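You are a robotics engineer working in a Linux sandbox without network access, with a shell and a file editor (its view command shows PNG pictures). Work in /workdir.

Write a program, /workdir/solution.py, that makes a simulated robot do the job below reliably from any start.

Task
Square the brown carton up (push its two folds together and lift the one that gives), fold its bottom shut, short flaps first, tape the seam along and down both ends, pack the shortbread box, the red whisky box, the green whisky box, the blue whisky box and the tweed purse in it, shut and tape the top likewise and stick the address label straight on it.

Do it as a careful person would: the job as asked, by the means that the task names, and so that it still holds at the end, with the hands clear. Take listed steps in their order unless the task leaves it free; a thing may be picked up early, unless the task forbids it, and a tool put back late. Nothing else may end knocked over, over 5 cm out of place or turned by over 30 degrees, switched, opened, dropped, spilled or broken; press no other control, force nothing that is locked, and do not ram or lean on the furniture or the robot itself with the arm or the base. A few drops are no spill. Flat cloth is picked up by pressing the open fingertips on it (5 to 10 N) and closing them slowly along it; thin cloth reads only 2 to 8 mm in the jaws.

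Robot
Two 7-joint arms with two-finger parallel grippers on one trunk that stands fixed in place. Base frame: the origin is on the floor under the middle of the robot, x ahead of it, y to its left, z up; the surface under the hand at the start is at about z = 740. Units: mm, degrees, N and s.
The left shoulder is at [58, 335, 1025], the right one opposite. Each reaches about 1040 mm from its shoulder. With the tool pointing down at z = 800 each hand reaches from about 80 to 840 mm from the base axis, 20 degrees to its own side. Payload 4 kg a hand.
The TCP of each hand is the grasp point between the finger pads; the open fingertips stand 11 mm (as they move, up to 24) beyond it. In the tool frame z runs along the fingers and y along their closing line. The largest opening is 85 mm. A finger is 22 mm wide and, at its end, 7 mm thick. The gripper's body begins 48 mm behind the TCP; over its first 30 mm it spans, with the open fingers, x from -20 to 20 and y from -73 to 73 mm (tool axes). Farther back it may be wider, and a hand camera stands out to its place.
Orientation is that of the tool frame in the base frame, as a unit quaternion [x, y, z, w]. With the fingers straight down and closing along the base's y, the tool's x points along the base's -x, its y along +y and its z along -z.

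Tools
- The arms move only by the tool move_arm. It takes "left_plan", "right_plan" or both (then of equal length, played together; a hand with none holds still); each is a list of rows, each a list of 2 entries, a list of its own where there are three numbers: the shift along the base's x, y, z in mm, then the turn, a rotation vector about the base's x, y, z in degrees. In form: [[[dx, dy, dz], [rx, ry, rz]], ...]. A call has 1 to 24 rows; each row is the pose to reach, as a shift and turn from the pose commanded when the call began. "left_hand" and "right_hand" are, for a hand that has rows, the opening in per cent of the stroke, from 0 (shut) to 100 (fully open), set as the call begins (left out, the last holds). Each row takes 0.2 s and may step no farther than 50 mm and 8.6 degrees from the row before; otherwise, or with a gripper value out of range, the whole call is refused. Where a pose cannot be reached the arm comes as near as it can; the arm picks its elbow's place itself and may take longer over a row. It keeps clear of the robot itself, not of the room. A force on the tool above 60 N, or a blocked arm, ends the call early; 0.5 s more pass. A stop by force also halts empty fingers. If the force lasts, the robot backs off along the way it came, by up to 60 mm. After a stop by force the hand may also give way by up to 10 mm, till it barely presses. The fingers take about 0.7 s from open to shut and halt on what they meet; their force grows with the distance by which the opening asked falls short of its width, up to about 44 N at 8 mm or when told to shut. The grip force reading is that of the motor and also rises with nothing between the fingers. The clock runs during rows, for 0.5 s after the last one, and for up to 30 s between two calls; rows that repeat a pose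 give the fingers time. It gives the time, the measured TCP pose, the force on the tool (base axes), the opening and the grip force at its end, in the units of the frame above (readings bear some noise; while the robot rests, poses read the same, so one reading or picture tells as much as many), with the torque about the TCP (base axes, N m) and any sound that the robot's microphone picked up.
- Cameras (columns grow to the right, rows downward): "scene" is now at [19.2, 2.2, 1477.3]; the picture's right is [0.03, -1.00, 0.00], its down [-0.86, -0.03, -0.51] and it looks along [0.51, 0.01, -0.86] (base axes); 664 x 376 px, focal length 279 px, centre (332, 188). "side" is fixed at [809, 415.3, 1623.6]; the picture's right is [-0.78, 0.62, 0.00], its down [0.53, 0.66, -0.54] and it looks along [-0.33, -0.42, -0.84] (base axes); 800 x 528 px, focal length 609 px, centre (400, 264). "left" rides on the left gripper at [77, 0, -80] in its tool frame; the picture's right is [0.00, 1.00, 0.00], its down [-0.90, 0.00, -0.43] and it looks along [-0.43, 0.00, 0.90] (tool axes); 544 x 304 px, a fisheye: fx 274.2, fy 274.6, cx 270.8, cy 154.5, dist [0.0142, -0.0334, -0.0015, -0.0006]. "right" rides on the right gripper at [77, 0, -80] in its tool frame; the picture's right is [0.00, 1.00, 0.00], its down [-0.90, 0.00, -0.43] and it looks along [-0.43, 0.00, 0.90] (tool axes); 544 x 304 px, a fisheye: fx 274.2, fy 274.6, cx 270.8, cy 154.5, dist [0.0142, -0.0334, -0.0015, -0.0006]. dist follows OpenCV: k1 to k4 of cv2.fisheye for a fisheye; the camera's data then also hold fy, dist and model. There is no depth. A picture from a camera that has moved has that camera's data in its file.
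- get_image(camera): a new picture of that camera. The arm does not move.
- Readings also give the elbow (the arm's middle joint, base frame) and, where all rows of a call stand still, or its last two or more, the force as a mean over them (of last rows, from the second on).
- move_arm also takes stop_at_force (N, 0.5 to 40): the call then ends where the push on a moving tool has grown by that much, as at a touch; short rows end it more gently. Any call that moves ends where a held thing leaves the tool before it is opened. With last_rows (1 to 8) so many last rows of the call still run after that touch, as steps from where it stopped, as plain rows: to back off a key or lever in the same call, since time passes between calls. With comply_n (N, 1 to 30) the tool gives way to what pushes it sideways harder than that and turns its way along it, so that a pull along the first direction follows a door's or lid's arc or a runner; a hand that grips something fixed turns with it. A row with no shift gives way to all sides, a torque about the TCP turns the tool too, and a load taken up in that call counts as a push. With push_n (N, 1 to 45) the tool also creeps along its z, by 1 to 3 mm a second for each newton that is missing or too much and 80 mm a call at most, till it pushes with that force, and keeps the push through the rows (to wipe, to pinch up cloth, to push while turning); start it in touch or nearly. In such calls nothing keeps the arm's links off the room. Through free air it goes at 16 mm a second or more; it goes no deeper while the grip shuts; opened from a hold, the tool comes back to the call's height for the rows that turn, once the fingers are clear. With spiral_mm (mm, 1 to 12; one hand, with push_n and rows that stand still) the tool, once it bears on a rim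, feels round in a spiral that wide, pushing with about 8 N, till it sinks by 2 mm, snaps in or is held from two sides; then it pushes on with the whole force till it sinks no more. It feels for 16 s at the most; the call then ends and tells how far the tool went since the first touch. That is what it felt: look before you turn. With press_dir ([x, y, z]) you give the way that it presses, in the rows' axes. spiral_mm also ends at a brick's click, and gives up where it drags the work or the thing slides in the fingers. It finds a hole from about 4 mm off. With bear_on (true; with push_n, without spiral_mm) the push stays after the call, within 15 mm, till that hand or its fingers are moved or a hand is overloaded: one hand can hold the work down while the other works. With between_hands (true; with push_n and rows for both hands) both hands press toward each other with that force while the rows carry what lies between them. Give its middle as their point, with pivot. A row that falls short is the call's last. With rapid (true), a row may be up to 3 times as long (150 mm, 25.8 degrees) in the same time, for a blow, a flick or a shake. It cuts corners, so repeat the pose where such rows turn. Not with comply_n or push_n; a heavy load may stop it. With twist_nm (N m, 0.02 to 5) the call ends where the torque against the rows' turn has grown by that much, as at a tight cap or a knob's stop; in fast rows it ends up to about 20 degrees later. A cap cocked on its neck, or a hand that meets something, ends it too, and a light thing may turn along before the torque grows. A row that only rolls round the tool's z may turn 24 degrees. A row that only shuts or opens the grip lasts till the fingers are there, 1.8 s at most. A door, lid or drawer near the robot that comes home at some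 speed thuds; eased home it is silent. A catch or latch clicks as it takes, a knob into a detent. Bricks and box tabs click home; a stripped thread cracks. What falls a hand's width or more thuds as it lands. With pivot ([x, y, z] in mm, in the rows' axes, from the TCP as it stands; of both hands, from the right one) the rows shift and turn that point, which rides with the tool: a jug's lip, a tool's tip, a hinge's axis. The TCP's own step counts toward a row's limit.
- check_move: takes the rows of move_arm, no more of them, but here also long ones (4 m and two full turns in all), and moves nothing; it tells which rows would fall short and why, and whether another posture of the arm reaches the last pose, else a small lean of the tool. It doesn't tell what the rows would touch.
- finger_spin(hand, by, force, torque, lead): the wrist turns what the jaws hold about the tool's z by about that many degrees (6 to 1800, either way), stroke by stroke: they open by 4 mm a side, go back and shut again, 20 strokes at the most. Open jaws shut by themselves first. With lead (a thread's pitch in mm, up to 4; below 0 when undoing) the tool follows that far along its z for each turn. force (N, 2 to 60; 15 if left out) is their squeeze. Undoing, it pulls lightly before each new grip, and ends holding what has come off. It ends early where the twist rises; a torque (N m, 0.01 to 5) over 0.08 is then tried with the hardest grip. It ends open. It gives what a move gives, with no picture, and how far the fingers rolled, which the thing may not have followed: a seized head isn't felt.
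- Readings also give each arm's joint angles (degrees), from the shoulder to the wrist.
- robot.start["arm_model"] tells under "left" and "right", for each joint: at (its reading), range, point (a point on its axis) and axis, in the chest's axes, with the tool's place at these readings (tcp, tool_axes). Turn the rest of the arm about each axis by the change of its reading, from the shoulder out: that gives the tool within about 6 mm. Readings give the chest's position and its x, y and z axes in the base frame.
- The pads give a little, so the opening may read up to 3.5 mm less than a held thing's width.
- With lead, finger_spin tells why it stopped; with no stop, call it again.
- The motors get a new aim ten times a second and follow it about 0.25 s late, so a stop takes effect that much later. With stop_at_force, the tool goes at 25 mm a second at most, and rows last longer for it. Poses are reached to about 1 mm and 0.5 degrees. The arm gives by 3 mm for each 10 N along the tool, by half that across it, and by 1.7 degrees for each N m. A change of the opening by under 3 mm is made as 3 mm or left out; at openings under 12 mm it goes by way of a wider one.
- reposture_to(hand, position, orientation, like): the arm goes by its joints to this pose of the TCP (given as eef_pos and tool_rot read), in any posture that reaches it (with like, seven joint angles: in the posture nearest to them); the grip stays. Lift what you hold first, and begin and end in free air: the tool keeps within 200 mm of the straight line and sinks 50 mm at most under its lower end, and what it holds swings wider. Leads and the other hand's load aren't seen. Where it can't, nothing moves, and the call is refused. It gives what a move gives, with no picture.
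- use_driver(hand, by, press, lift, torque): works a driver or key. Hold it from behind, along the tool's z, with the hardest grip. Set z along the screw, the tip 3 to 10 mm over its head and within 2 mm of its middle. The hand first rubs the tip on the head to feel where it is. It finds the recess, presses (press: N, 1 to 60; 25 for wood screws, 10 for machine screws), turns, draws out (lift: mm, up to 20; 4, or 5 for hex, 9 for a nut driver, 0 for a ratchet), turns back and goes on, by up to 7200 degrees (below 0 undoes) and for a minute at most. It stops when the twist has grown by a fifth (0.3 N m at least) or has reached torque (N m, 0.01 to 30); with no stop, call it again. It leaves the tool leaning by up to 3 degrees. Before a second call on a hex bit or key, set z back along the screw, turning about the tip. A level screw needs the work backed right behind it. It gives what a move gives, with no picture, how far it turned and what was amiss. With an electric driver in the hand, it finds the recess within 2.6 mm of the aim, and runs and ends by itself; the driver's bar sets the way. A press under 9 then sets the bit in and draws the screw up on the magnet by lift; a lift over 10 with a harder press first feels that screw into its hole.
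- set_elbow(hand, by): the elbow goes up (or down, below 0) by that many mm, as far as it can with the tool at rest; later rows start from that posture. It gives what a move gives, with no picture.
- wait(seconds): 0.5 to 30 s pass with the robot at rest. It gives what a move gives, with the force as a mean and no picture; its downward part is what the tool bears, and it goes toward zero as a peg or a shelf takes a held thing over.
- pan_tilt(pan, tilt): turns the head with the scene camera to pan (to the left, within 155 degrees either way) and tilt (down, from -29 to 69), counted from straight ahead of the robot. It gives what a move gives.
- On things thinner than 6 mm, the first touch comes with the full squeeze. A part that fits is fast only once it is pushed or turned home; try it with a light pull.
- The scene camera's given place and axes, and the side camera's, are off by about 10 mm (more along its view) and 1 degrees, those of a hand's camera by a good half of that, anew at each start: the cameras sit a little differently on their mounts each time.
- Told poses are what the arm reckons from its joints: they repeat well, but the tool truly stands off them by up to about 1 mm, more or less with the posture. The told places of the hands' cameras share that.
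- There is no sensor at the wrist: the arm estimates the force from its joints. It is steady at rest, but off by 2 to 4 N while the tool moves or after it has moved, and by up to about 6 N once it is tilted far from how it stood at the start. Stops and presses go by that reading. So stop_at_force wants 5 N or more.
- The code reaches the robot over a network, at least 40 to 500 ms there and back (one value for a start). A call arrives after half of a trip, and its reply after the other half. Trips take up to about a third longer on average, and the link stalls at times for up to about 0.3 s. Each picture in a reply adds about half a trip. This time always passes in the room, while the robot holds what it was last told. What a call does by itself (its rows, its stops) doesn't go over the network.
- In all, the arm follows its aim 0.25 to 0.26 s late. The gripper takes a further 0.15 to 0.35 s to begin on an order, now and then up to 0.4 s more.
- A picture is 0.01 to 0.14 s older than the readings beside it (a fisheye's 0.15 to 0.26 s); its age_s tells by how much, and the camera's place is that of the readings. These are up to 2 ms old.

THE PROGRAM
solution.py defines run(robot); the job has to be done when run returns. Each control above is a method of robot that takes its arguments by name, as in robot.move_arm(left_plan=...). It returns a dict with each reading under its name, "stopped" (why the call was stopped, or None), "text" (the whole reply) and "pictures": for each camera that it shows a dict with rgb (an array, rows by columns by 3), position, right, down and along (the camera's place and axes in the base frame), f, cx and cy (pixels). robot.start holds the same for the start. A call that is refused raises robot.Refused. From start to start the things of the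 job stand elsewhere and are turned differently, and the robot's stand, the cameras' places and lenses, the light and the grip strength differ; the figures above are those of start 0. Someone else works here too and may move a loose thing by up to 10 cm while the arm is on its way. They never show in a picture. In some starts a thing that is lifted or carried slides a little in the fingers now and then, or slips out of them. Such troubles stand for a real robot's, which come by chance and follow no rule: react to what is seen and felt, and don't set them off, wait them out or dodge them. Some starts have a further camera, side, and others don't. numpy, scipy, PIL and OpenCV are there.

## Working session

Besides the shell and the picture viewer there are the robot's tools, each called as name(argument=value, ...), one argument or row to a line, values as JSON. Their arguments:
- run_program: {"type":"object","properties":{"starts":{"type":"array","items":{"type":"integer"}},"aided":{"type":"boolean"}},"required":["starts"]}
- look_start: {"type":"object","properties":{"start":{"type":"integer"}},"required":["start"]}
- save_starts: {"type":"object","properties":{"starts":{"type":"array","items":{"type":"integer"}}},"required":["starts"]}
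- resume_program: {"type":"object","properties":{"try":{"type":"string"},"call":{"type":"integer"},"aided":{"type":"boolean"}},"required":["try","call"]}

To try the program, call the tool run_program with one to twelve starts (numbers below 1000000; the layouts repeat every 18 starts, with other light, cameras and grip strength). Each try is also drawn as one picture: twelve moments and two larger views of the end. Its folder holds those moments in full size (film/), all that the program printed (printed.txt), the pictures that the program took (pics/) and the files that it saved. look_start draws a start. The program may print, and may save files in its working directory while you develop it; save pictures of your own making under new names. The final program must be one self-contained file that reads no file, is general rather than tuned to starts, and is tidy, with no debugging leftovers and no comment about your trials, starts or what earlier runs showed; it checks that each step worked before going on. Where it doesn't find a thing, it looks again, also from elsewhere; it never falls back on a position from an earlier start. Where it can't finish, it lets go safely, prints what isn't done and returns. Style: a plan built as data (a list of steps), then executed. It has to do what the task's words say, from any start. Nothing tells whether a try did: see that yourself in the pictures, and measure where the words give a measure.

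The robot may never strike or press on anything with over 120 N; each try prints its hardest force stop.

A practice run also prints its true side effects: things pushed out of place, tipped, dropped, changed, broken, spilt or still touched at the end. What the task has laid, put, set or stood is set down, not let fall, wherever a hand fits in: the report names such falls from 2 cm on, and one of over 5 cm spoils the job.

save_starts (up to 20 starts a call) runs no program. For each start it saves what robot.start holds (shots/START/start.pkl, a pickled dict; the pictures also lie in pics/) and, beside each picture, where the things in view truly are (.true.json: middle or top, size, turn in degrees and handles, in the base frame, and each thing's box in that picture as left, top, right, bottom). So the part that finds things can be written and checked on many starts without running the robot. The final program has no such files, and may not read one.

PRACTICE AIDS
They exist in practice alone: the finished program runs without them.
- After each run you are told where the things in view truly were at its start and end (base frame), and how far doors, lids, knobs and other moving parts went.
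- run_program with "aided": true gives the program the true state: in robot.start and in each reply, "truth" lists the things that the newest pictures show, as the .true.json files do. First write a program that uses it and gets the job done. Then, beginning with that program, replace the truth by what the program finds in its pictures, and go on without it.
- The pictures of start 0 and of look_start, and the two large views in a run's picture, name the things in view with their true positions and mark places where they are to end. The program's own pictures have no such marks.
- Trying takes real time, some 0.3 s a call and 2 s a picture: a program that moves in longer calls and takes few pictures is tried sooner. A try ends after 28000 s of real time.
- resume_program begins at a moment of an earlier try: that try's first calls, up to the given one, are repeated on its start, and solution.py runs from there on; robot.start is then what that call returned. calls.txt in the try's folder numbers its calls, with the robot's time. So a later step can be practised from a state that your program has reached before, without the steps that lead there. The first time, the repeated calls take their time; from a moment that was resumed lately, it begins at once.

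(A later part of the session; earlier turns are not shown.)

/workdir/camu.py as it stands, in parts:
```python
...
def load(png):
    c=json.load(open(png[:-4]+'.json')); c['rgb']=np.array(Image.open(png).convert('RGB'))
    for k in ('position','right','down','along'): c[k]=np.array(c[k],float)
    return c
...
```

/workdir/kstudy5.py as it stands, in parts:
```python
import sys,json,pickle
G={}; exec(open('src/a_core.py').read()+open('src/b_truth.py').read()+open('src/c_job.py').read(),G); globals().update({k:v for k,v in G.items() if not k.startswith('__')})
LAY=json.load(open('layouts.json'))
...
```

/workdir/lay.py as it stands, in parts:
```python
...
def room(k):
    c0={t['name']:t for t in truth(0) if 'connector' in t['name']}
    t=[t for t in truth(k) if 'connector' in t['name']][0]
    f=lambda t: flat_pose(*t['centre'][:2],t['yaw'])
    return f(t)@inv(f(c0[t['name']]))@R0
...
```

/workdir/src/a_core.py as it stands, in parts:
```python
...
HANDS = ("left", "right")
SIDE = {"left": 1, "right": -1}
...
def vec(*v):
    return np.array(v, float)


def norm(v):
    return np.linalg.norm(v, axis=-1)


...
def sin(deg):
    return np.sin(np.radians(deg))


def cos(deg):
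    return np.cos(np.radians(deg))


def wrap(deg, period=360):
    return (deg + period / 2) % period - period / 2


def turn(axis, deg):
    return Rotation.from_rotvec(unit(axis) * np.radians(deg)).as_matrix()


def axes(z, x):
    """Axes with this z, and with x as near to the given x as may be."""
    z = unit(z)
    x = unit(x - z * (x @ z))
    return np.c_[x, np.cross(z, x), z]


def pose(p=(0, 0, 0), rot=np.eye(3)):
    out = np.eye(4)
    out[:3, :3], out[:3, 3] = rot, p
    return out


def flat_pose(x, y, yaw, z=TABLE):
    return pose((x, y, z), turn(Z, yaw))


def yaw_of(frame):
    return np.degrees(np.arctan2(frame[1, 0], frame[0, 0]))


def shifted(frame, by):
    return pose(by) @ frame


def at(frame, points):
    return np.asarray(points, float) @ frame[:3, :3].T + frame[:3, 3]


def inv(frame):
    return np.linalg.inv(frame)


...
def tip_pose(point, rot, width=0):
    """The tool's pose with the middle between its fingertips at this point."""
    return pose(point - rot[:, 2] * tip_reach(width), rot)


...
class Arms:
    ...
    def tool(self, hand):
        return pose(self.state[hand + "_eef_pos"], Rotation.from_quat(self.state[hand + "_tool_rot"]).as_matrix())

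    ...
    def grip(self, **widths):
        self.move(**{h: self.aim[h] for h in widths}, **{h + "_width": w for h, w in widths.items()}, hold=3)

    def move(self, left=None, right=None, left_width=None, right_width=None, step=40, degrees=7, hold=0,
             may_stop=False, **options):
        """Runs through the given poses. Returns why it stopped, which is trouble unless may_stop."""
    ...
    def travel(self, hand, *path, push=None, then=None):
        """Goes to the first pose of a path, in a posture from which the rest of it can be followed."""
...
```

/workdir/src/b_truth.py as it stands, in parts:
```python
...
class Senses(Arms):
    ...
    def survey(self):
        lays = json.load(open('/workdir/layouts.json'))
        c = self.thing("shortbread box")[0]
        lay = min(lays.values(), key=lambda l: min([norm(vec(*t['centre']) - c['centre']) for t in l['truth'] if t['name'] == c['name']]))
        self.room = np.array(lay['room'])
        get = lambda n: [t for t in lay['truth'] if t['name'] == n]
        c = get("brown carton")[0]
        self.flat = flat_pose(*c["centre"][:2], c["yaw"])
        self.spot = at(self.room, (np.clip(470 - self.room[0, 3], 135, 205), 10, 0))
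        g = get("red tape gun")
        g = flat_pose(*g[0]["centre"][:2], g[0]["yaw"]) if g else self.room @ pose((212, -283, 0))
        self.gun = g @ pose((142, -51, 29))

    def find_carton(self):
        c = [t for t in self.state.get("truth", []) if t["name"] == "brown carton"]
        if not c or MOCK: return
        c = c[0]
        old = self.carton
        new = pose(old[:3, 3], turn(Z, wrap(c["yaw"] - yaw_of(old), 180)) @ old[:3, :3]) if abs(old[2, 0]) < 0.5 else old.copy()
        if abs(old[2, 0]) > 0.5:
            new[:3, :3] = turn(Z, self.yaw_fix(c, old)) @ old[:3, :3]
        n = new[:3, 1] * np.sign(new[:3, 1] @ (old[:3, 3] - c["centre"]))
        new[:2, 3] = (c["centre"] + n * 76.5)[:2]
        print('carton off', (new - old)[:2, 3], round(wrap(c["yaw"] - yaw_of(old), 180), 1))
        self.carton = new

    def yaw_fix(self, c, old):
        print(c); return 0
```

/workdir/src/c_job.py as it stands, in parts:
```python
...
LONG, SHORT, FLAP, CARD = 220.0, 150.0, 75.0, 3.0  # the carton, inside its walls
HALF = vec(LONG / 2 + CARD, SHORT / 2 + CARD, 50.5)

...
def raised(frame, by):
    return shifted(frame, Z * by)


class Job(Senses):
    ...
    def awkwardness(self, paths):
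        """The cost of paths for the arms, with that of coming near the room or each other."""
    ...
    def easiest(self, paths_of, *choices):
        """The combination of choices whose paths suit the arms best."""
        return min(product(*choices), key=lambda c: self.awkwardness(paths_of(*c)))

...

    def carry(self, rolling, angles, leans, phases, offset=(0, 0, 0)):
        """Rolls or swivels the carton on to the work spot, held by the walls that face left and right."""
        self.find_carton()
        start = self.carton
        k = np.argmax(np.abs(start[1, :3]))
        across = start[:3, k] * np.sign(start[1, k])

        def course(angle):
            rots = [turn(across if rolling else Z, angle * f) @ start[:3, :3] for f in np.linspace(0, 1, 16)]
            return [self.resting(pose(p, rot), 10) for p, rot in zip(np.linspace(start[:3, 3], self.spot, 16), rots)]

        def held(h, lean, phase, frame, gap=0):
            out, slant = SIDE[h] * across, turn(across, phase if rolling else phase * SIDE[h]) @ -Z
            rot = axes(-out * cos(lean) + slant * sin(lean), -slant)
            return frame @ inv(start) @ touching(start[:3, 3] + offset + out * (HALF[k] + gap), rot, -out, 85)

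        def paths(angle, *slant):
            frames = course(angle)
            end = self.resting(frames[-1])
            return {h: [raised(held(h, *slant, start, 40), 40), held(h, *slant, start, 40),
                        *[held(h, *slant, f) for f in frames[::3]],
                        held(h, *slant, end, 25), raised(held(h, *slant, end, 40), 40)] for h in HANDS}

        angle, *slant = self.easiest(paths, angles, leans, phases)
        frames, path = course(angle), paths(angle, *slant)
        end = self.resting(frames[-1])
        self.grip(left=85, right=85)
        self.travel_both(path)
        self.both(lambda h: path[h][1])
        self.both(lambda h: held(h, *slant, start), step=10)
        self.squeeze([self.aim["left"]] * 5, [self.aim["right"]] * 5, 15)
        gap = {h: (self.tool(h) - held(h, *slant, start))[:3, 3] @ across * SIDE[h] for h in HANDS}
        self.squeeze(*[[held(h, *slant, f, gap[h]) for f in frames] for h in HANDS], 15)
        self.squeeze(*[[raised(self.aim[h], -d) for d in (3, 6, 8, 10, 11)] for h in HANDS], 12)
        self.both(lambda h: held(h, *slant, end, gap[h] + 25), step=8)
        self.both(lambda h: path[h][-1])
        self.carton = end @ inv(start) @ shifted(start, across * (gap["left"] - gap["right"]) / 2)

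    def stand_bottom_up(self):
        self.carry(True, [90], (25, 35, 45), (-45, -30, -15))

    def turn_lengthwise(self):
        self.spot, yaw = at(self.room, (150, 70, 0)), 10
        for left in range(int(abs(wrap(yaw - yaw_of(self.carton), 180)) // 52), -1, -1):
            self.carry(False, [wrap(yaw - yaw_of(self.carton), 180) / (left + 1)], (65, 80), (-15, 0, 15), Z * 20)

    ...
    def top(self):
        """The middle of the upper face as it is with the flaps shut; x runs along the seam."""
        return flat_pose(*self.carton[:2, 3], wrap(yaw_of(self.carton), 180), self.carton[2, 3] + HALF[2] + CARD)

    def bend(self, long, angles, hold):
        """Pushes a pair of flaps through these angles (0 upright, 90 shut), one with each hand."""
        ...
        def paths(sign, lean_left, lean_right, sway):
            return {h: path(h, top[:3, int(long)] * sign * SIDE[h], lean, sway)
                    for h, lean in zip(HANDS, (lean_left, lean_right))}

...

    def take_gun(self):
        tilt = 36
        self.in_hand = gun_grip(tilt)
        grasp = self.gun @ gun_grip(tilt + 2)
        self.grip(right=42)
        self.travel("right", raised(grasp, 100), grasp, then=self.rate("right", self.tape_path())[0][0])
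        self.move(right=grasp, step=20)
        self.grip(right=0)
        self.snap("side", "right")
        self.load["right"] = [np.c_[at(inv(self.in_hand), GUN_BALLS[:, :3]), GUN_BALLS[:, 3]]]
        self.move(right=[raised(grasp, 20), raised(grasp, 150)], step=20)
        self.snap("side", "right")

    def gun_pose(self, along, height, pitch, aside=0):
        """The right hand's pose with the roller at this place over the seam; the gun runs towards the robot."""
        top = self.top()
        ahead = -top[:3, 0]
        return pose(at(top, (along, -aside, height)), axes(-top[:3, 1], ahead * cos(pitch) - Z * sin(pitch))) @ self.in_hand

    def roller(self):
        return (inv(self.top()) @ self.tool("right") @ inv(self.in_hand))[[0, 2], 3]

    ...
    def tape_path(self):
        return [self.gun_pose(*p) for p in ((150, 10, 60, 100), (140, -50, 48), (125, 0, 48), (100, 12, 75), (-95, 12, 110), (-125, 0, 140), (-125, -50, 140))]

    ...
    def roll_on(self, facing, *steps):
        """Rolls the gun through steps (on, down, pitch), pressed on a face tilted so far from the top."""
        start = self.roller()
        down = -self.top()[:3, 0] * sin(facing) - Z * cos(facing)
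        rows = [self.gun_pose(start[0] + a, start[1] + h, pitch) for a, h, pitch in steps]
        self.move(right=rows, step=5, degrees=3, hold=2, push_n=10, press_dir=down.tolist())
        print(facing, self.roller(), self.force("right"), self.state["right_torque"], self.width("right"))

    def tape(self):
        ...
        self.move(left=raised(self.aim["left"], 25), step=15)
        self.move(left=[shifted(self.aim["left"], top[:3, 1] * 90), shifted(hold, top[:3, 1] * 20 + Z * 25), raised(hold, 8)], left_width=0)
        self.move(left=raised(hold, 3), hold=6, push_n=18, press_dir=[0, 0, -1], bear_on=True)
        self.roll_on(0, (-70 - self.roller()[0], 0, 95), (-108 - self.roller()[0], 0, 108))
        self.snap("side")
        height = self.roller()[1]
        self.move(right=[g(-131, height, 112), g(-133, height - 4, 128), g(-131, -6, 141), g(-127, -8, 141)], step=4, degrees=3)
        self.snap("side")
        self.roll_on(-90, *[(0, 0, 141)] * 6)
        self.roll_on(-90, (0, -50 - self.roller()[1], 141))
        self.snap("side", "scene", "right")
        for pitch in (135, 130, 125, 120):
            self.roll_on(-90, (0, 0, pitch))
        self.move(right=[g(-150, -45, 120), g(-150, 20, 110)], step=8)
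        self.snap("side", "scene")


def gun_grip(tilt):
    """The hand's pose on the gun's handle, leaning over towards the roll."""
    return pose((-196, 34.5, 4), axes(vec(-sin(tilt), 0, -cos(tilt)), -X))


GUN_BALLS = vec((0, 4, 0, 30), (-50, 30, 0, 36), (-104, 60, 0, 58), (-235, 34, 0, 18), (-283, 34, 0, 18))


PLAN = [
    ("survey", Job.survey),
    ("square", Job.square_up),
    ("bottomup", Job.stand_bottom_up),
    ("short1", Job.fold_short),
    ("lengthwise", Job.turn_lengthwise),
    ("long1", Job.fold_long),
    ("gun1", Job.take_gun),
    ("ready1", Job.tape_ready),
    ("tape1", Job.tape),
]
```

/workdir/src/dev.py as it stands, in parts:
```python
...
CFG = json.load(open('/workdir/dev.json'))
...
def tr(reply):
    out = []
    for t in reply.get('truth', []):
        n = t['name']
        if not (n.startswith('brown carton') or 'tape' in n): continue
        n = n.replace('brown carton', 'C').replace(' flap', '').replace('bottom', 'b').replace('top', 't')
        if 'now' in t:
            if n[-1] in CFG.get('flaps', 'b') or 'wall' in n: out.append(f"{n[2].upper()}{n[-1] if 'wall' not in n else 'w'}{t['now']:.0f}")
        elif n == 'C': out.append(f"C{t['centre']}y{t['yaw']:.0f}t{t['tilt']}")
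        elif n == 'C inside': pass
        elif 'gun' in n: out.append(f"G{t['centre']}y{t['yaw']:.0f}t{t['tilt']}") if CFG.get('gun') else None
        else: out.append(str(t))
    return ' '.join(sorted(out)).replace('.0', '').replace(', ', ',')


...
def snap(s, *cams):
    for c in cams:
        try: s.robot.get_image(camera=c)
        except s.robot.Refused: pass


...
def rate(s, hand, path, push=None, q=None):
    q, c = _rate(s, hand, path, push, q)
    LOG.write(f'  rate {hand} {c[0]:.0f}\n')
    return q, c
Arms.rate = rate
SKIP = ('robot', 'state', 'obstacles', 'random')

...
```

View /workdir/v/a.png

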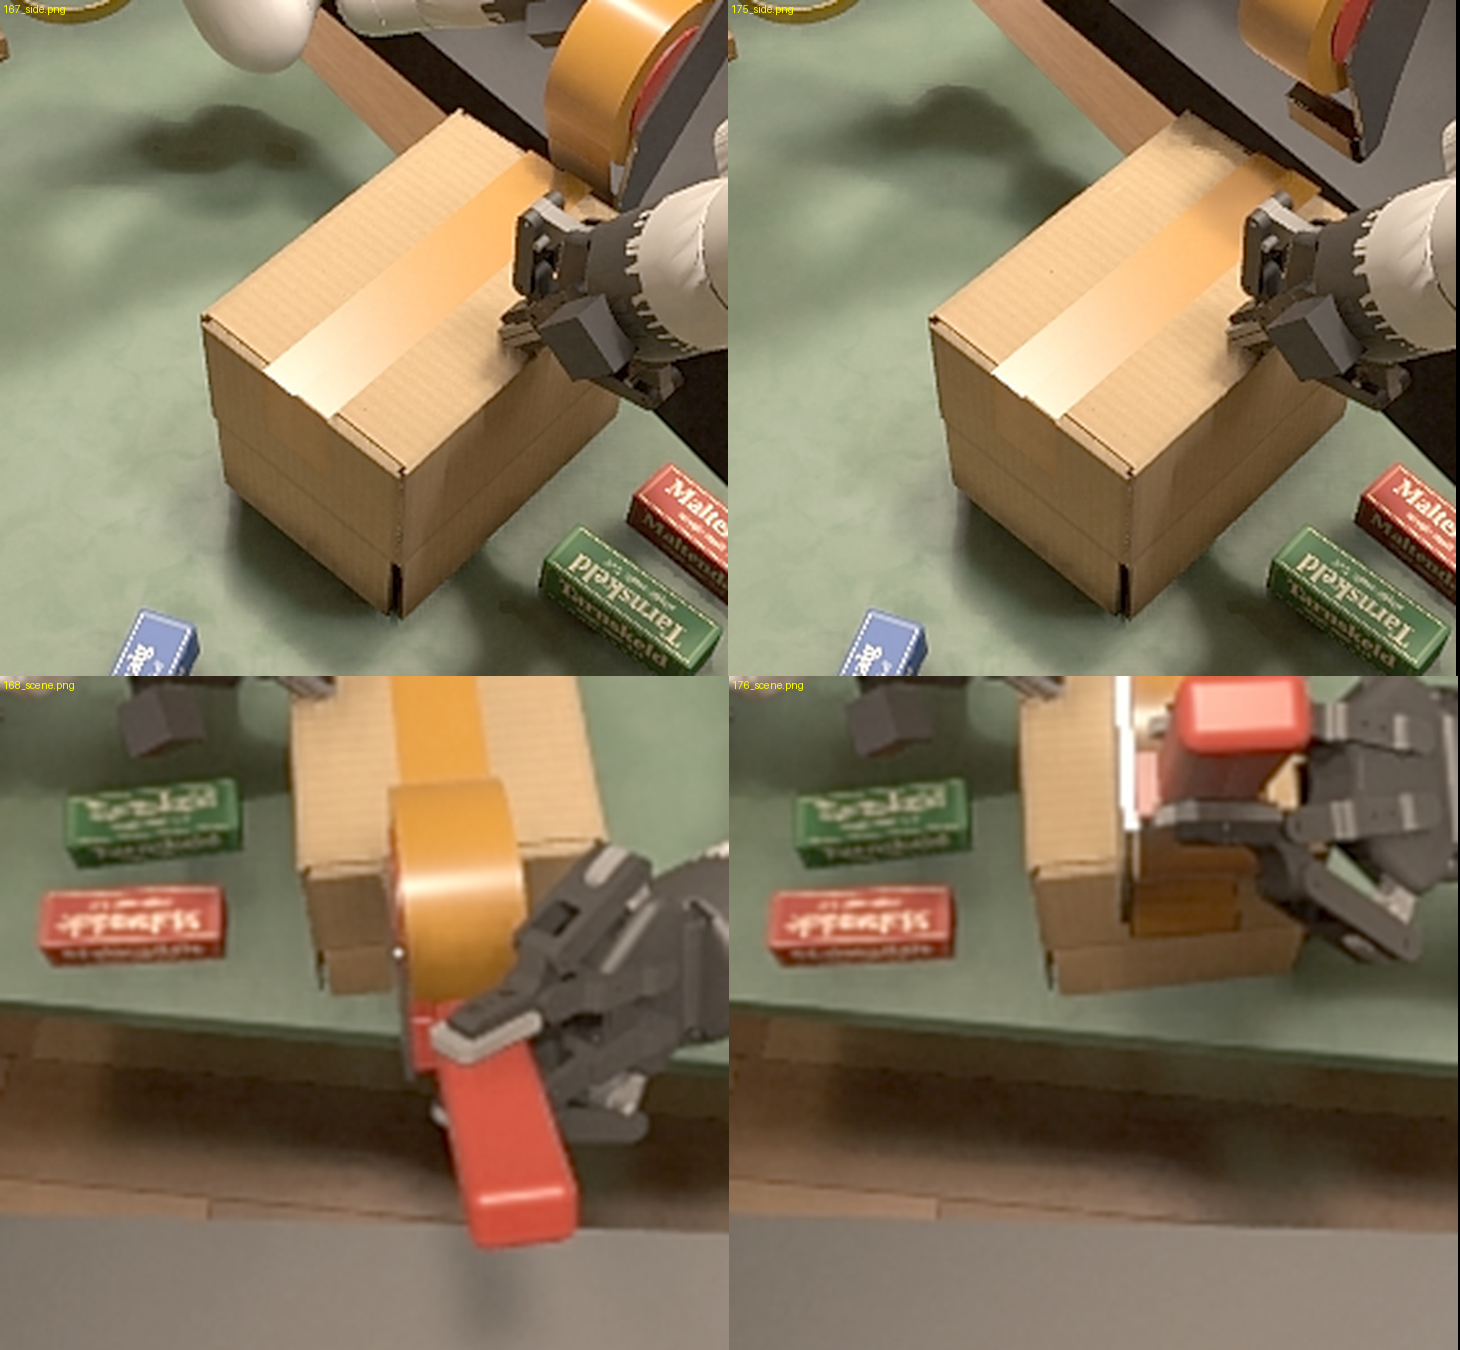

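```bash
cd /workdir
python - <<'E'
s=open('src/c_job.py').read()
a=s.index('    def take_gun'); b=s.index('    def gun_pose')
s=s[:a]+'''    def take_gun(self, tilt):
        self.in_hand = gun_grip(tilt)
        grasp = self.gun @ gun_grip(tilt + 2)
        self.grip(right=42)
        self.travel("right", raised(grasp, 100), grasp, then=self.rate("right", self.tape_path())[0][0])
        self.move(right=grasp, step=20)
        self.grip(right=0)
        self.load["right"] = [np.c_[at(inv(self.in_hand), GUN_BALLS[:, :3]), GUN_BALLS[:, 3]]]
        self.move(right=[raised(grasp, 20), raised(grasp, 150)], step=20)

    def return_gun(self):
        grasp = self.gun @ self.in_hand
        self.travel("right", raised(grasp, 130), grasp)
        self.move(right=raised(grasp, 15), step=20)
        self.move(right=raised(grasp, -2), step=4)
        self.load["right"] = []
        self.grip(right=42)
        self.move(right=raised(grasp, 110), step=25)

'''+s[b:]
a=s.index('        self.roll_on(-90, *[(0, 0, 141)]'); b=s.index('def gun_grip')
s=s[:a]+'''        self.roll_on(-90, *[(0, 0, 141)] * 6)
        self.roll_on(-90, (0, -50 - self.roller()[1], 144))
        for pitch in (130, 124, 118):
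            self.roll_on(-90, (0, 0, pitch))
            if "snap" in self.state["text"]:
                break
        self.move(right=[g(-145, -45, 125), g(-150, 40, 110)], step=12)
        self.move(left=shifted(self.aim["left"], Z * 70 + top[:3, 1] * 50), step=20)
        self.flaps[0] = 3

    # ------------------------------------------------------------ packing

    def stand_upright(self):
        self.spot = at(self.room, (np.clip(470 - self.room[0, 3], 150, 190), 30, 0))
        angle = self.carry(True, [90, -90], (25, 35, 45), (-45, -30, -15))
        self.carry(True, [angle], (35, 45, 55), (-75, -60, -45), 8)
        self.flaps = self.flaps[::-1]
        self.carton = pose(self.carton[:3, 3], axes(Z, self.carton[:3, 0]))

    def spread(self):
        self.bend(True, (0, -60), 4)


'''+s[b:]
s=s.replace('''    def carry(self, rolling, angles, leans, phases, offset=(0, 0, 0)):''','''    def carry(self, rolling, angles, leans, phases, rise=0):''')
s=s.replace('''        def held(h, lean, phase, frame, gap=0):
            out, slant = SIDE[h] * across, turn(across, phase if rolling else phase * SIDE[h]) @ -Z
            rot = axes(-out * cos(lean) + slant * sin(lean), -slant)
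''','''        def held(h, angle, lean, phase, frame, gap=0):
            out, slant = SIDE[h] * across, turn(across, phase * (np.sign(angle) if rolling else SIDE[h])) @ -Z
            rot = axes(-out * cos(lean) + slant * sin(lean), -slant)
            offset = turn(across, -angle * rolling) @ Z * rise
''')
s=s.replace('''        def paths(angle, *slant):
            frames = course(angle)''','''        def paths(*slant):
            frames = course(slant[0])''')
s=s.replace('''        angle, *slant = self.easiest(paths, angles, leans, phases)
        frames, path = course(angle), paths(angle, *slant)''','''        slant = self.easiest(paths, angles, leans, phases)
        frames, path = course(slant[0]), paths(*slant)''')
s=s.replace('''(gap["left"] - gap["right"]) / 2)
''','''(gap["left"] - gap["right"]) / 2)
        return slant[0]
''').replace("(-15, 0, 15), Z * 20)","(-15, 0, 15), 20)")
s=s.replace('''("gun1", Job.take_gun),''','''("gun1", Job.take_gun, 36),''').replace('''    ("tape1", Job.tape),
''','''    ("tape1", Job.tape),
    ("back1", Job.return_gun),
    ("upright", Job.stand_upright),
    ("spread", Job.spread),
''')
open('src/c_job.py','w').write(s)
s=open('src/b_truth.py').read()
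s=s.replace('''        if abs(old[2, 0]) > 0.5:
            new[:3, :3] = turn(Z, self.yaw_fix(c, old)) @ old[:3, :3]
''','')
s=s[:s.index('\n    def yaw_fix')]
open('src/b_truth.py','w').write(s)
E
python - <<'E'
import pickle; d=pickle.load(open('/workdir/runs/040_start0/st_END.pkl','rb')); print(d['carton'].round(2), d['flaps'])
E
python mk.py; python mock.py -v +back1 +upright +spread 0 | tail -1 | cut -c1-900
```

```text
[[-9.900e-01 -1.000e-01  0.000e+00  4.120e+02]
 [-1.000e-01  9.900e-01 -0.000e+00  1.792e+01]
 [ 0.000e+00 -0.000e+00 -1.000e+00  8.655e+02]
 [ 0.000e+00  0.000e+00  0.000e+00  1.000e+00]] [48, 75]
0 t=412 cpu=6  upright: TROUBLE the left arm finds no way [761, 593, 501, 405] gun1{roomr=-46} ready1{roomr=-27} tape1{arms=-17} back1{arms=74 Jr=8 roomr=-47 tabr=49} upright{arms=142 Jl=1 rooml=186 tabl=47 Jr=10 roomr=7 tabr=47}
```

```bash
cd /workdir && python - <<'E'
s=open('src/c_job.py').read()
s=s.replace('''        self.flaps = self.flaps[::-1]
        self.carton = pose(self.carton[:3, 3], axes(Z, self.carton[:3, 0]))
''','').replace("(35, 45, 55), (-75, -60, -45), 8)","(35, 45, 55), (-60, -45, -30), 8)")
open('src/c_job.py','w').write(s)
s=open('src/dev.py').read()
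s=s.replace("SKIP = (","""_easiest = Job.easiest
def easiest(s, paths_of, *choices):
    global QUIET
    QUIET = True
    r = sorted((round(s.awkwardness(paths_of(*c))), c) for c in product(*choices))
    QUIET = False
    LOG.write('  easiest ' + ' '.join(f"{a}:{np.round(c).astype(int).tolist()}".replace(' ', '') for a, c in r[:9]) + '\\n')
    return r[0][1]
Job.easiest = easiest
QUIET = False
SKIP = (""").replace("    LOG.write(f'  rate {hand}","    QUIET or LOG.write(f'  rate {hand}")
open('src/dev.py','w').write(s)
E
python mk.py; python mock.py -v +back1 +upright +spread 0 | tail -1 | cut -c1-900; sed -n '/== upright/,$p' /tmp/mock/log.txt | grep -E 'easiest|rate'
```

```text
0 t=413 cpu=6  upright: TROUBLE the left arm finds no way [761, 593, 501, 405] gun1{roomr=-46} ready1{roomr=-27} tape1{arms=-17} back1{arms=74 Jr=8 roomr=-47 tabr=49} upright{arms=142 Jl=1 rooml=186 tabl=47 Jr=10 roomr=7 tabr=47}
  easiest 217:[90,35,-15] 234:[90,25,-15] 281:[-90,35,-45] 283:[-90,25,-45] 379:[-90,45,-45] 428:[-90,35,-30] 454:[90,45,-15] 565:[-90,45,-30] 690:[-90,45,-15]
  rate left 154
  rate right 40
  easiest 10168:[90,45,-60] 10326:[90,35,-60] 10328:[90,55,-45] 10409:[90,45,-45] 10574:[90,35,-45] 10829:[90,55,-30] 10916:[90,45,-30] 11162:[90,35,-30] 20003:[90,55,-60]
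  rate left 10000
```

```bash
cd /workdir && sed -i 's/(35, 45, 55), (-60, -45, -30), 8)/(20, 27, 35), (-75, -60, -45), 8)/; s/angle = self.carry(True, \[90, -90\], (25, 35, 45), (-45, -30, -15))/angle = self.carry(True, [90], (20, 27, 35), (-60, -45, -30, -15))/' src/c_job.py; python mk.py; python mock.py -v +back1 +upright +spread 0 | tail -1 | cut -c1-900; sed -n '/== upright/,$p' /tmp/mock/log.txt | grep -E 'easiest|rate'
```

```text
0 t=484 cpu=7  gun1{roomr=-46} ready1{roomr=-27} tape1{arms=-17} back1{arms=74 Jr=8 roomr=-47 tabr=49} upright{arms=140 Jl=1 rooml=135 tabl=9 Jr=10 roomr=-23 tabr=9} spread{arms=56 Jl=5 rooml=219 tabl=50 Jr=32 roomr=-10 tabr=50}
  easiest 217:[90,35,-15] 222:[90,20,-30] 235:[90,27,-15] 254:[90,20,-15] 10009:[90,27,-30] 10020:[90,27,-45] 10023:[90,35,-30] 10052:[90,20,-45] 10060:[90,35,-45]
  rate left 154
  rate right 40
  easiest 1430:[90,20,-45] 10326:[90,35,-60] 10574:[90,35,-45] 10862:[90,27,-45] 10891:[90,27,-60] 11488:[90,35,-75] 11946:[90,20,-60] 12381:[90,27,-75] 12790:[90,20,-75]
  rate left 150
  rate right 275
  easiest 1:[1,20,20,0] 2:[1,20,30,0] 2:[1,30,20,0] 3:[1,20,20,12] 3:[1,30,30,0] 4:[1,20,30,12] 24:[1,30,20,12] 26:[1,30,30,12]
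  rate left 1
  rate right 0
```

```bash
cd /workdir && python - <<'E'
s=open('src/c_job.py').read()
s=s.replace('''        angle = self.carry(True, [90], (20, 27, 35), (-60, -45, -30, -15))
        self.carry(True, [angle], (20, 27, 35), (-75, -60, -45), 8)
''','''        self.carry(True, [-90], (20, 27, 35), (-75, -60, -45))
        self.carry(True, [-90], (20, 27, 35), (-85, -75, -60), 8)
''').replace("        return slant[0]\n","").replace("self.carry(True, [90], (25, 35, 45), (-45, -30, -15))","self.carry(True, [90], (20, 27, 35, 45), (-45, -30, -15, -5))")
open('src/c_job.py','w').write(s)
E
python mk.py; python mock.py -v +bottomup +upright +spread 0 | tail -1 | cut -c1-900; sed -n '/== bottomup/,/== short1/p;/== upright/,$p' /tmp/mock/log.txt | grep -E 'easiest|rate'
```

```text
0 t=491 cpu=8  bottomup{arms=212 Jl=13 rooml=177 tabl=53 Jr=22 roomr=15 tabr=53} gun1{roomr=-46} ready1{roomr=-27} tape1{arms=-17} back1{roomr=-47} upright{arms=141 Jl=6 rooml=152 tabl=48 Jr=14 roomr=7 tabr=48} spread{arms=27 Jl=6 rooml=128 tabl=91 Jr=24 roomr=36 tabr=91}
  easiest 76:[90,35,-30] 97:[90,45,-30] 149:[90,45,-15] 246:[90,45,-45] 335:[90,45,-5] 349:[90,35,-45] 472:[90,27,-30] 492:[90,35,-15] 687:[90,35,-5]
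  rate left 36
  rate right 38
  easiest 86:[-90,27,-75] 89:[-90,35,-75] 105:[-90,20,-75] 139:[-90,27,-60] 165:[-90,35,-60] 240:[-90,27,-45] 241:[-90,20,-60] 281:[-90,35,-45] 654:[-90,20,-45]
  rate left 71
  rate right 15
  easiest 165:[-90,35,-75] 229:[-90,27,-75] 352:[-90,35,-60] 461:[-90,35,-85] 525:[-90,27,-85] 608:[-90,27,-60] 630:[-90,20,-85] 776:[-90,20,-75] 1103:[-90,20,-60]
  rate left 82
  rate right 59
  easiest 2:[1,20,30,0] 2:[1,20,30,12] 3:[1,20,20,0] 3:[1,30,30,0] 4:[1,30,20,0] 10:[1,20,20,12] 24:[1,30,30,12] 32:[1,30,20,12]
  rate left 1
  rate right 1
```

```bash
cd /workdir && python - <<'E'
s=open('src/c_job.py').read()
s=s.replace('''        self.bend(True, (0, -60), 4)

''','''        self.bend(True, (0, -60), 4)

    def pack(self, name, lower_at, shove_to, floor):
        """Lowers a thing into the carton, crosswise, and moves it along, which shoves its neighbour aside."""
        length, width, height = GOODS[name]
        self.find_carton()
        place, top = self.find_thing(name), self.top()

        def paths(hand, pick_side, put_side):
            h = HANDS[hand]
            grasp = place @ tip_pose(Z * (height - 19), axes(-Z, pick_side * X), width)
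            put = top @ tip_pose(vec(lower_at, 0, floor + height - 19 - 107), axes(-Z, put_side * Y), width)
            return {h: [raised(grasp, 80), raised(grasp, 200), raised(put, 200 - floor)]}

        (h, path), = paths(*self.easiest(paths, (0, 1), (1, -1), (1, -1))).items()
        grasp, put = raised(path[0], -80), raised(path[2], floor - 200)
        self.park(HANDS[h == "left"])
        self.grip(**{h: width + 22})
        self.travel(h, *path, put)
        self.move(**{h: grasp}, step=20)
        self.grip(**{h: width - 4})
        self.load[h] = [vec((35, 0, 20, 30), (-35, 0, 20, 30))]
        self.move(**{h: [raised(grasp, 20), *path[1:], raised(put, 25)]}, step=30)
        self.snap("side")
        shove = top[:3, 0] * (shove_to - lower_at)
        if shove.any():
            self.move(**{h: [raised(put, 5), shifted(raised(put, 5), shove)]}, step=8)
        self.move(**{h: shifted(raised(put, -6), shove)}, step=3, stop_at_force=6, may_stop=True)
        self.load[h] = []
        self.grip(**{h: width + 8})
        self.move(**{h: raised(self.aim[h], 200 - floor)}, step=30)

    def park(self, hand):
        rest = pose((380, SIDE[hand] * 330, 1080), axes(-Z, -X))
        if norm(self.tool(hand)[:3, 3] - rest[:3, 3]) > 20:
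            self.travel(hand, rest)

    def place_for_top(self):
        self.spot, yaw = at(self.room, (230, 200, 0)), -50
        for left in range(int(abs(wrap(yaw - yaw_of(self.carton), 180)) // 52), -1, -1):
            self.carry(False, [wrap(yaw - yaw_of(self.carton), 180) / (left + 1)], (50, 65), (-15, 0, 15), 10)

''')
s=s.replace('''    ("spread", Job.spread),
''','''    ("spread", Job.spread),
    ("pack1", Job.pack, "shortbread box", -35, -35, 6.5),
    ("pack2", Job.pack, "red whisky box", 32, -16, 3),
    ("pack3", Job.pack, "green whisky box", 39, 39, 6.5),
    ("pack4", Job.pack, "blue whisky box", -38, -38, 42),
    ("pack5", Job.pack, "tweed purse", 30, 30, 42),
    ("place2", Job.place_for_top),
''').replace('''HALF = vec(''','''GOODS = {"shortbread box": (110, 55, 36), "red whisky box": (110, 36, 36), "green whisky box": (110, 36, 36),
         "blue whisky box": (110, 36, 36), "tweed purse": (90, 56, 24)}
HALF = vec(''')
open('src/c_job.py','w').write(s)
s=open('src/b_truth.py').read()
s=s.replace('''        self.gun = g @''','''        self.things = dict(zip(GOODS, get("shortbread box") + (get("whisky box") * 3)[:3] + get("tweed purse")))
        self.gun = g @''')
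s+='''
    def find_thing(self, name):
        if not hasattr(self, "things"):
            l = json.load(open('/workdir/layouts.json'))['0']['truth']; get = lambda n: [t for t in l if t['name'] == n]
            self.things = dict(zip(GOODS, get("shortbread box") + get("whisky box") + get("tweed purse")))
        t = self.things[name]
        for c in self.state.get("truth", []):
            if c["name"] == t["name"] and norm(vec(*c["centre"]) - t["centre"]) < 30:
                t = c
        return flat_pose(*t["centre"][:2], t["yaw"])
'''
open('src/b_truth.py','w').write(s)
s=open('src/dev.py').read()
s=s.replace("        if not (n.startswith(","        if CFG.get('goods') and n[:3] in ('sho', 'whi', 'twe') and t['centre'][2] > 700 and 'conn' not in n: out.append(f\"{n[0]}{t['centre']}y{t['yaw']:.0f}t{t['tilt']}\")\n        if not (n.startswith(")
open('src/dev.py','w').write(s)
E
python mk.py; python mock.py -v +pack1 +pack4 +pack5 +place2 0 | tail -1 | cut -c1-1200; sed -n '/== pack1/,$p' /tmp/mock/log.txt | grep -E 'easiest' | cut -c1-100
```

```text
0 t=687 cpu=11  gun1{roomr=-46} ready1{roomr=-27} tape1{arms=-17} back1{roomr=-47} upright{roomr=7} pack1{arms=98 Jr=24 roomr=23 tabr=217 Jl=24 rooml=138 tabl=65} pack4{arms=125 Jl=16 rooml=29 tabl=68} pack5{arms=125 Jl=21 rooml=-9 tabl=53} place2{arms=74 Jl=22 rooml=132 tabl=77 Jr=25 roomr=66 tabr=77}
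  easiest 6:[0,1,1] 7:[0,-1,-1] 7:[0,-1,1] 9:[0,1,-1] 10000:[1,-1,-1] 10000:[1,-1,1] 10000:[1,1,-1] 
  easiest 18:[0,1,-1] 19:[0,1,1] 22:[0,-1,-1] 22:[1,-1,-1] 23:[1,1,-1] 23:[1,1,1] 28:[1,-1,1] 46:[0,
  easiest 6:[0,-1,-1] 6:[0,1,-1] 12:[0,-1,1] 20:[0,1,1] 21:[1,-1,-1] 21:[1,-1,1] 21:[1,1,-1] 26:[1,1
  easiest 28:[0,-1,-1] 30:[0,1,1] 32:[0,-1,1] 32:[0,1,-1] 10000:[1,-1,-1] 10000:[1,-1,1] 10000:[1,1,
  easiest 11:[0,1,-1] 12:[0,-1,1] 17:[0,-1,-1] 17:[0,1,1] 10000:[1,-1,-1] 10000:[1,-1,1] 10000:[1,1,
  easiest 4:[-30,65,0] 7:[-30,65,15] 18:[-30,50,0] 32:[-30,50,15] 50:[-30,65,-15] 87:[-30,50,-15]
  easiest 3:[-30,65,-15] 5:[-30,65,0] 49:[-30,50,-15] 50:[-30,65,15] 60:[-30,50,0] 555:[-30,50,15]
```

```bash
cd /workdir && cat > pre.py <<'E'
s=job
s.move(left=shifted(s.aim["left"], Z * 70 + s.top()[:3, 1] * 50), step=20)
s.flaps[0]=3
E
python mk.py '40:END>back1' pre=/workdir/pre.py 'snap=["side","scene"]' flaps=t goods=1 gun=1
```

```text
resume 040_start0 136
```

resume_program(
  try="040_start0",
  call=139,
  aided=true,
)

```text
start 0: the program ran to its end; ended at 722 s after 147 calls; force stops 0; side effects: none; picture: runs/041_start0/film.png
truly, at the start (base frame, mm): brown carton middle [483.0, -17.0, 742.0], turned -86.0 degrees; shortbread box middle [566.0, 215.0, 758.0], turned -105.0 degrees; brown carton inside top [439.0, -21.0, 818.0], turned -86.0 degrees; whisky box middle [333.0, 197.0, 758.0], turned 94.0 degrees; whisky box middle [403.0, 183.0, 758.0], turned -85.0 degrees; whisky box middle [678.0, 57.0, 758.0], turned -149.0 degrees; tweed purse middle [722.0, 212.0, 752.0], turned 54.0 degrees; address label middle [710.0, -386.0, 815.0], turned -101.0 degrees; brown carton back bottom flap middle [406.0, -173.0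, 751.0], turned to 0.0 degrees (shut 90.0, open 0.0); brown carton back wall middle [495.0, -167.0, 751.0], turned to 178.0 degrees (shut 90.0, open 0.0); blue connector middle [495.0, 341.0, 748.0], turned 176.0 degrees; red connector middle [445.0, 344.0, 748.0], turned 176.0 degrees; white connector middle [395.0, 347.0, 748.0], turned 176.0 degrees; brown carton back top flap middle [583.0, -160.0, 751.0], turned to 0.0 degrees (shut 90.0, open 0.0); yellow connector middle [348.0, 350.0, 748.0], turned 176.0 degrees; red tape gun middle [486.0, -361.0, 769.0], turned -9.0 degrees
truly, at the end (base frame, mm): brown carton middle [563.0, 184.0, 792.0], turned -51.0 degrees; shortbread box middle [452.0, 197.0, 765.0], turned 41.0 degrees; whisky box middle [493.0, 148.0, 762.0], turned -141.0 degrees; whisky box middle [528.0, 106.0, 765.0], turned -141.0 degrees; whisky box middle [480.0, 163.0, 800.0], turned 39.0 degrees; tweed purse middle [522.0, 112.0, 795.0], turned -140.0 degrees; address label middle [710.0, -386.0, 815.0], turned -101.0 degrees; brown carton front top flap middle [573.0, 193.0, 879.0], turned to -20.3 degrees (shut 90.0, open 0.0); brown carton back top flap middle [428.0, 78.0, 877.0], turned to -27.5 degrees (shut 90.0, open 0.0); brown carton back wall middle [442.0, 89.0, 792.0], turned to 89.1 degrees (shut 90.0, open 0.0); brown carton front bottom flap middle [533.0, 160.0, 742.0], turned to 90.1 degrees (shut 90.0, open 0.0); brown carton back bottom flap middle [472.0, 114.0, 742.0], turned to 90.1 degrees (shut 90.0, open 0.0); brown carton left top flap middle [432.0, 223.0, 877.0], turned to 0.7 degrees (shut 90.0, open 0.0); brown carton right top flap middle [573.0, 50.0, 877.0], turned to 0.1 degrees (shut 90.0, open 0.0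); brown carton left wall middle [432.0, 224.0, 792.0], turned to 90.9 degrees (shut 90.0, open 0.0); brown carton left bottom flap middle [455.0, 194.0, 746.0], turned to 89.8 degrees (shut 90.0, open 0.0)
truly, parts that move: brown carton back bottom flap turns from 90 (shut) to 0 (open) degrees: 0 at the start, 0 to 90.3 on the way, 90.1 at the end; brown carton back wall turns from 90 (shut) to 0 (open) degrees: 178 at the start, 89.1 to 178 on the way, 89.1 at the end; brown carton back top flap turns from 90 (shut) to 0 (open) degrees: 0 at the start, -60 to 0.9 on the way, -27.5 at the end; brown carton right bottom flap turns from 90 (shut) to 0 (open) degrees: 90 at the start, 89.8 to 90.1 on the way, 89.8 at the end; brown carton right wall turns from 90 (shut) to 0 (open) degrees: 90.9 at the start, 90.8 to 90.9 on the way, 90.9 at the end; brown carton front bottom flap turns from 90 (shut) to 0 (open) degrees: 90.3 at the start, 90.1 to 90.3 on the way, 90.1 at the end; brown carton left bottom flap turns from 90 (shut) to 0 (open) degrees: 90 at the start, 89.8 to 90 on the way, 89.8 at the end; brown carton right top flap turns from 90 (shut) to 0 (open) degrees: -0 at the start, -0 to 0.1 on the way, 0.1 at the end
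== back1 from call 137 t=386.6
== upright from call 146 t=401.8
carton off [-0.7  5.2] 1.0
carton off [-2.4  0.8] 46.6
== spread from call 176 t=470.6
carton off [-2.3  0.6] -0.0
== pack1 from call 187 t=504.0
carton off [0.3 6.2] 1.0
198 ['stopped in row 10 (left hand): the force on the tool changed by as much as was asked']
== pack2 from call 202 t=540.7
carton off [0. 0.] 0.0
213 ['stopped in row 4 (left hand): the force on the tool changed by as much as was asked']
== pack3 from call 217 t=574.1
carton off [0. 0.] 0.0
226 ['stopped in row 10 (left hand): the force on the tool changed by as much as was asked']
== pack4 from call 230 t=603.4
carton off [0. 0.] 0.0
240 ['stopped in row 11 (left hand): the force on the tool changed by as much as was asked']
== pack5 from call 244 t=636.0
carton off [0. 0.] 0.0
254 ['stopped in row 11 (left hand): the force on the tool changed by as much as was asked']
== place2 from call 258 t=670.1
carton off [0. 0.] 0.0
carton off [0.3 1.3] 0.0
== END call 283 t=722.0
```

```bash
cd /workdir && wc -l src/*.py && ls runs | tail -5
```

```text
  405 src/a_core.py
   50 src/b_truth.py
  391 src/c_job.py
   92 src/dev.py
  938 total
037_start0
038_start0
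039_start0
040_start0
041_start0
```

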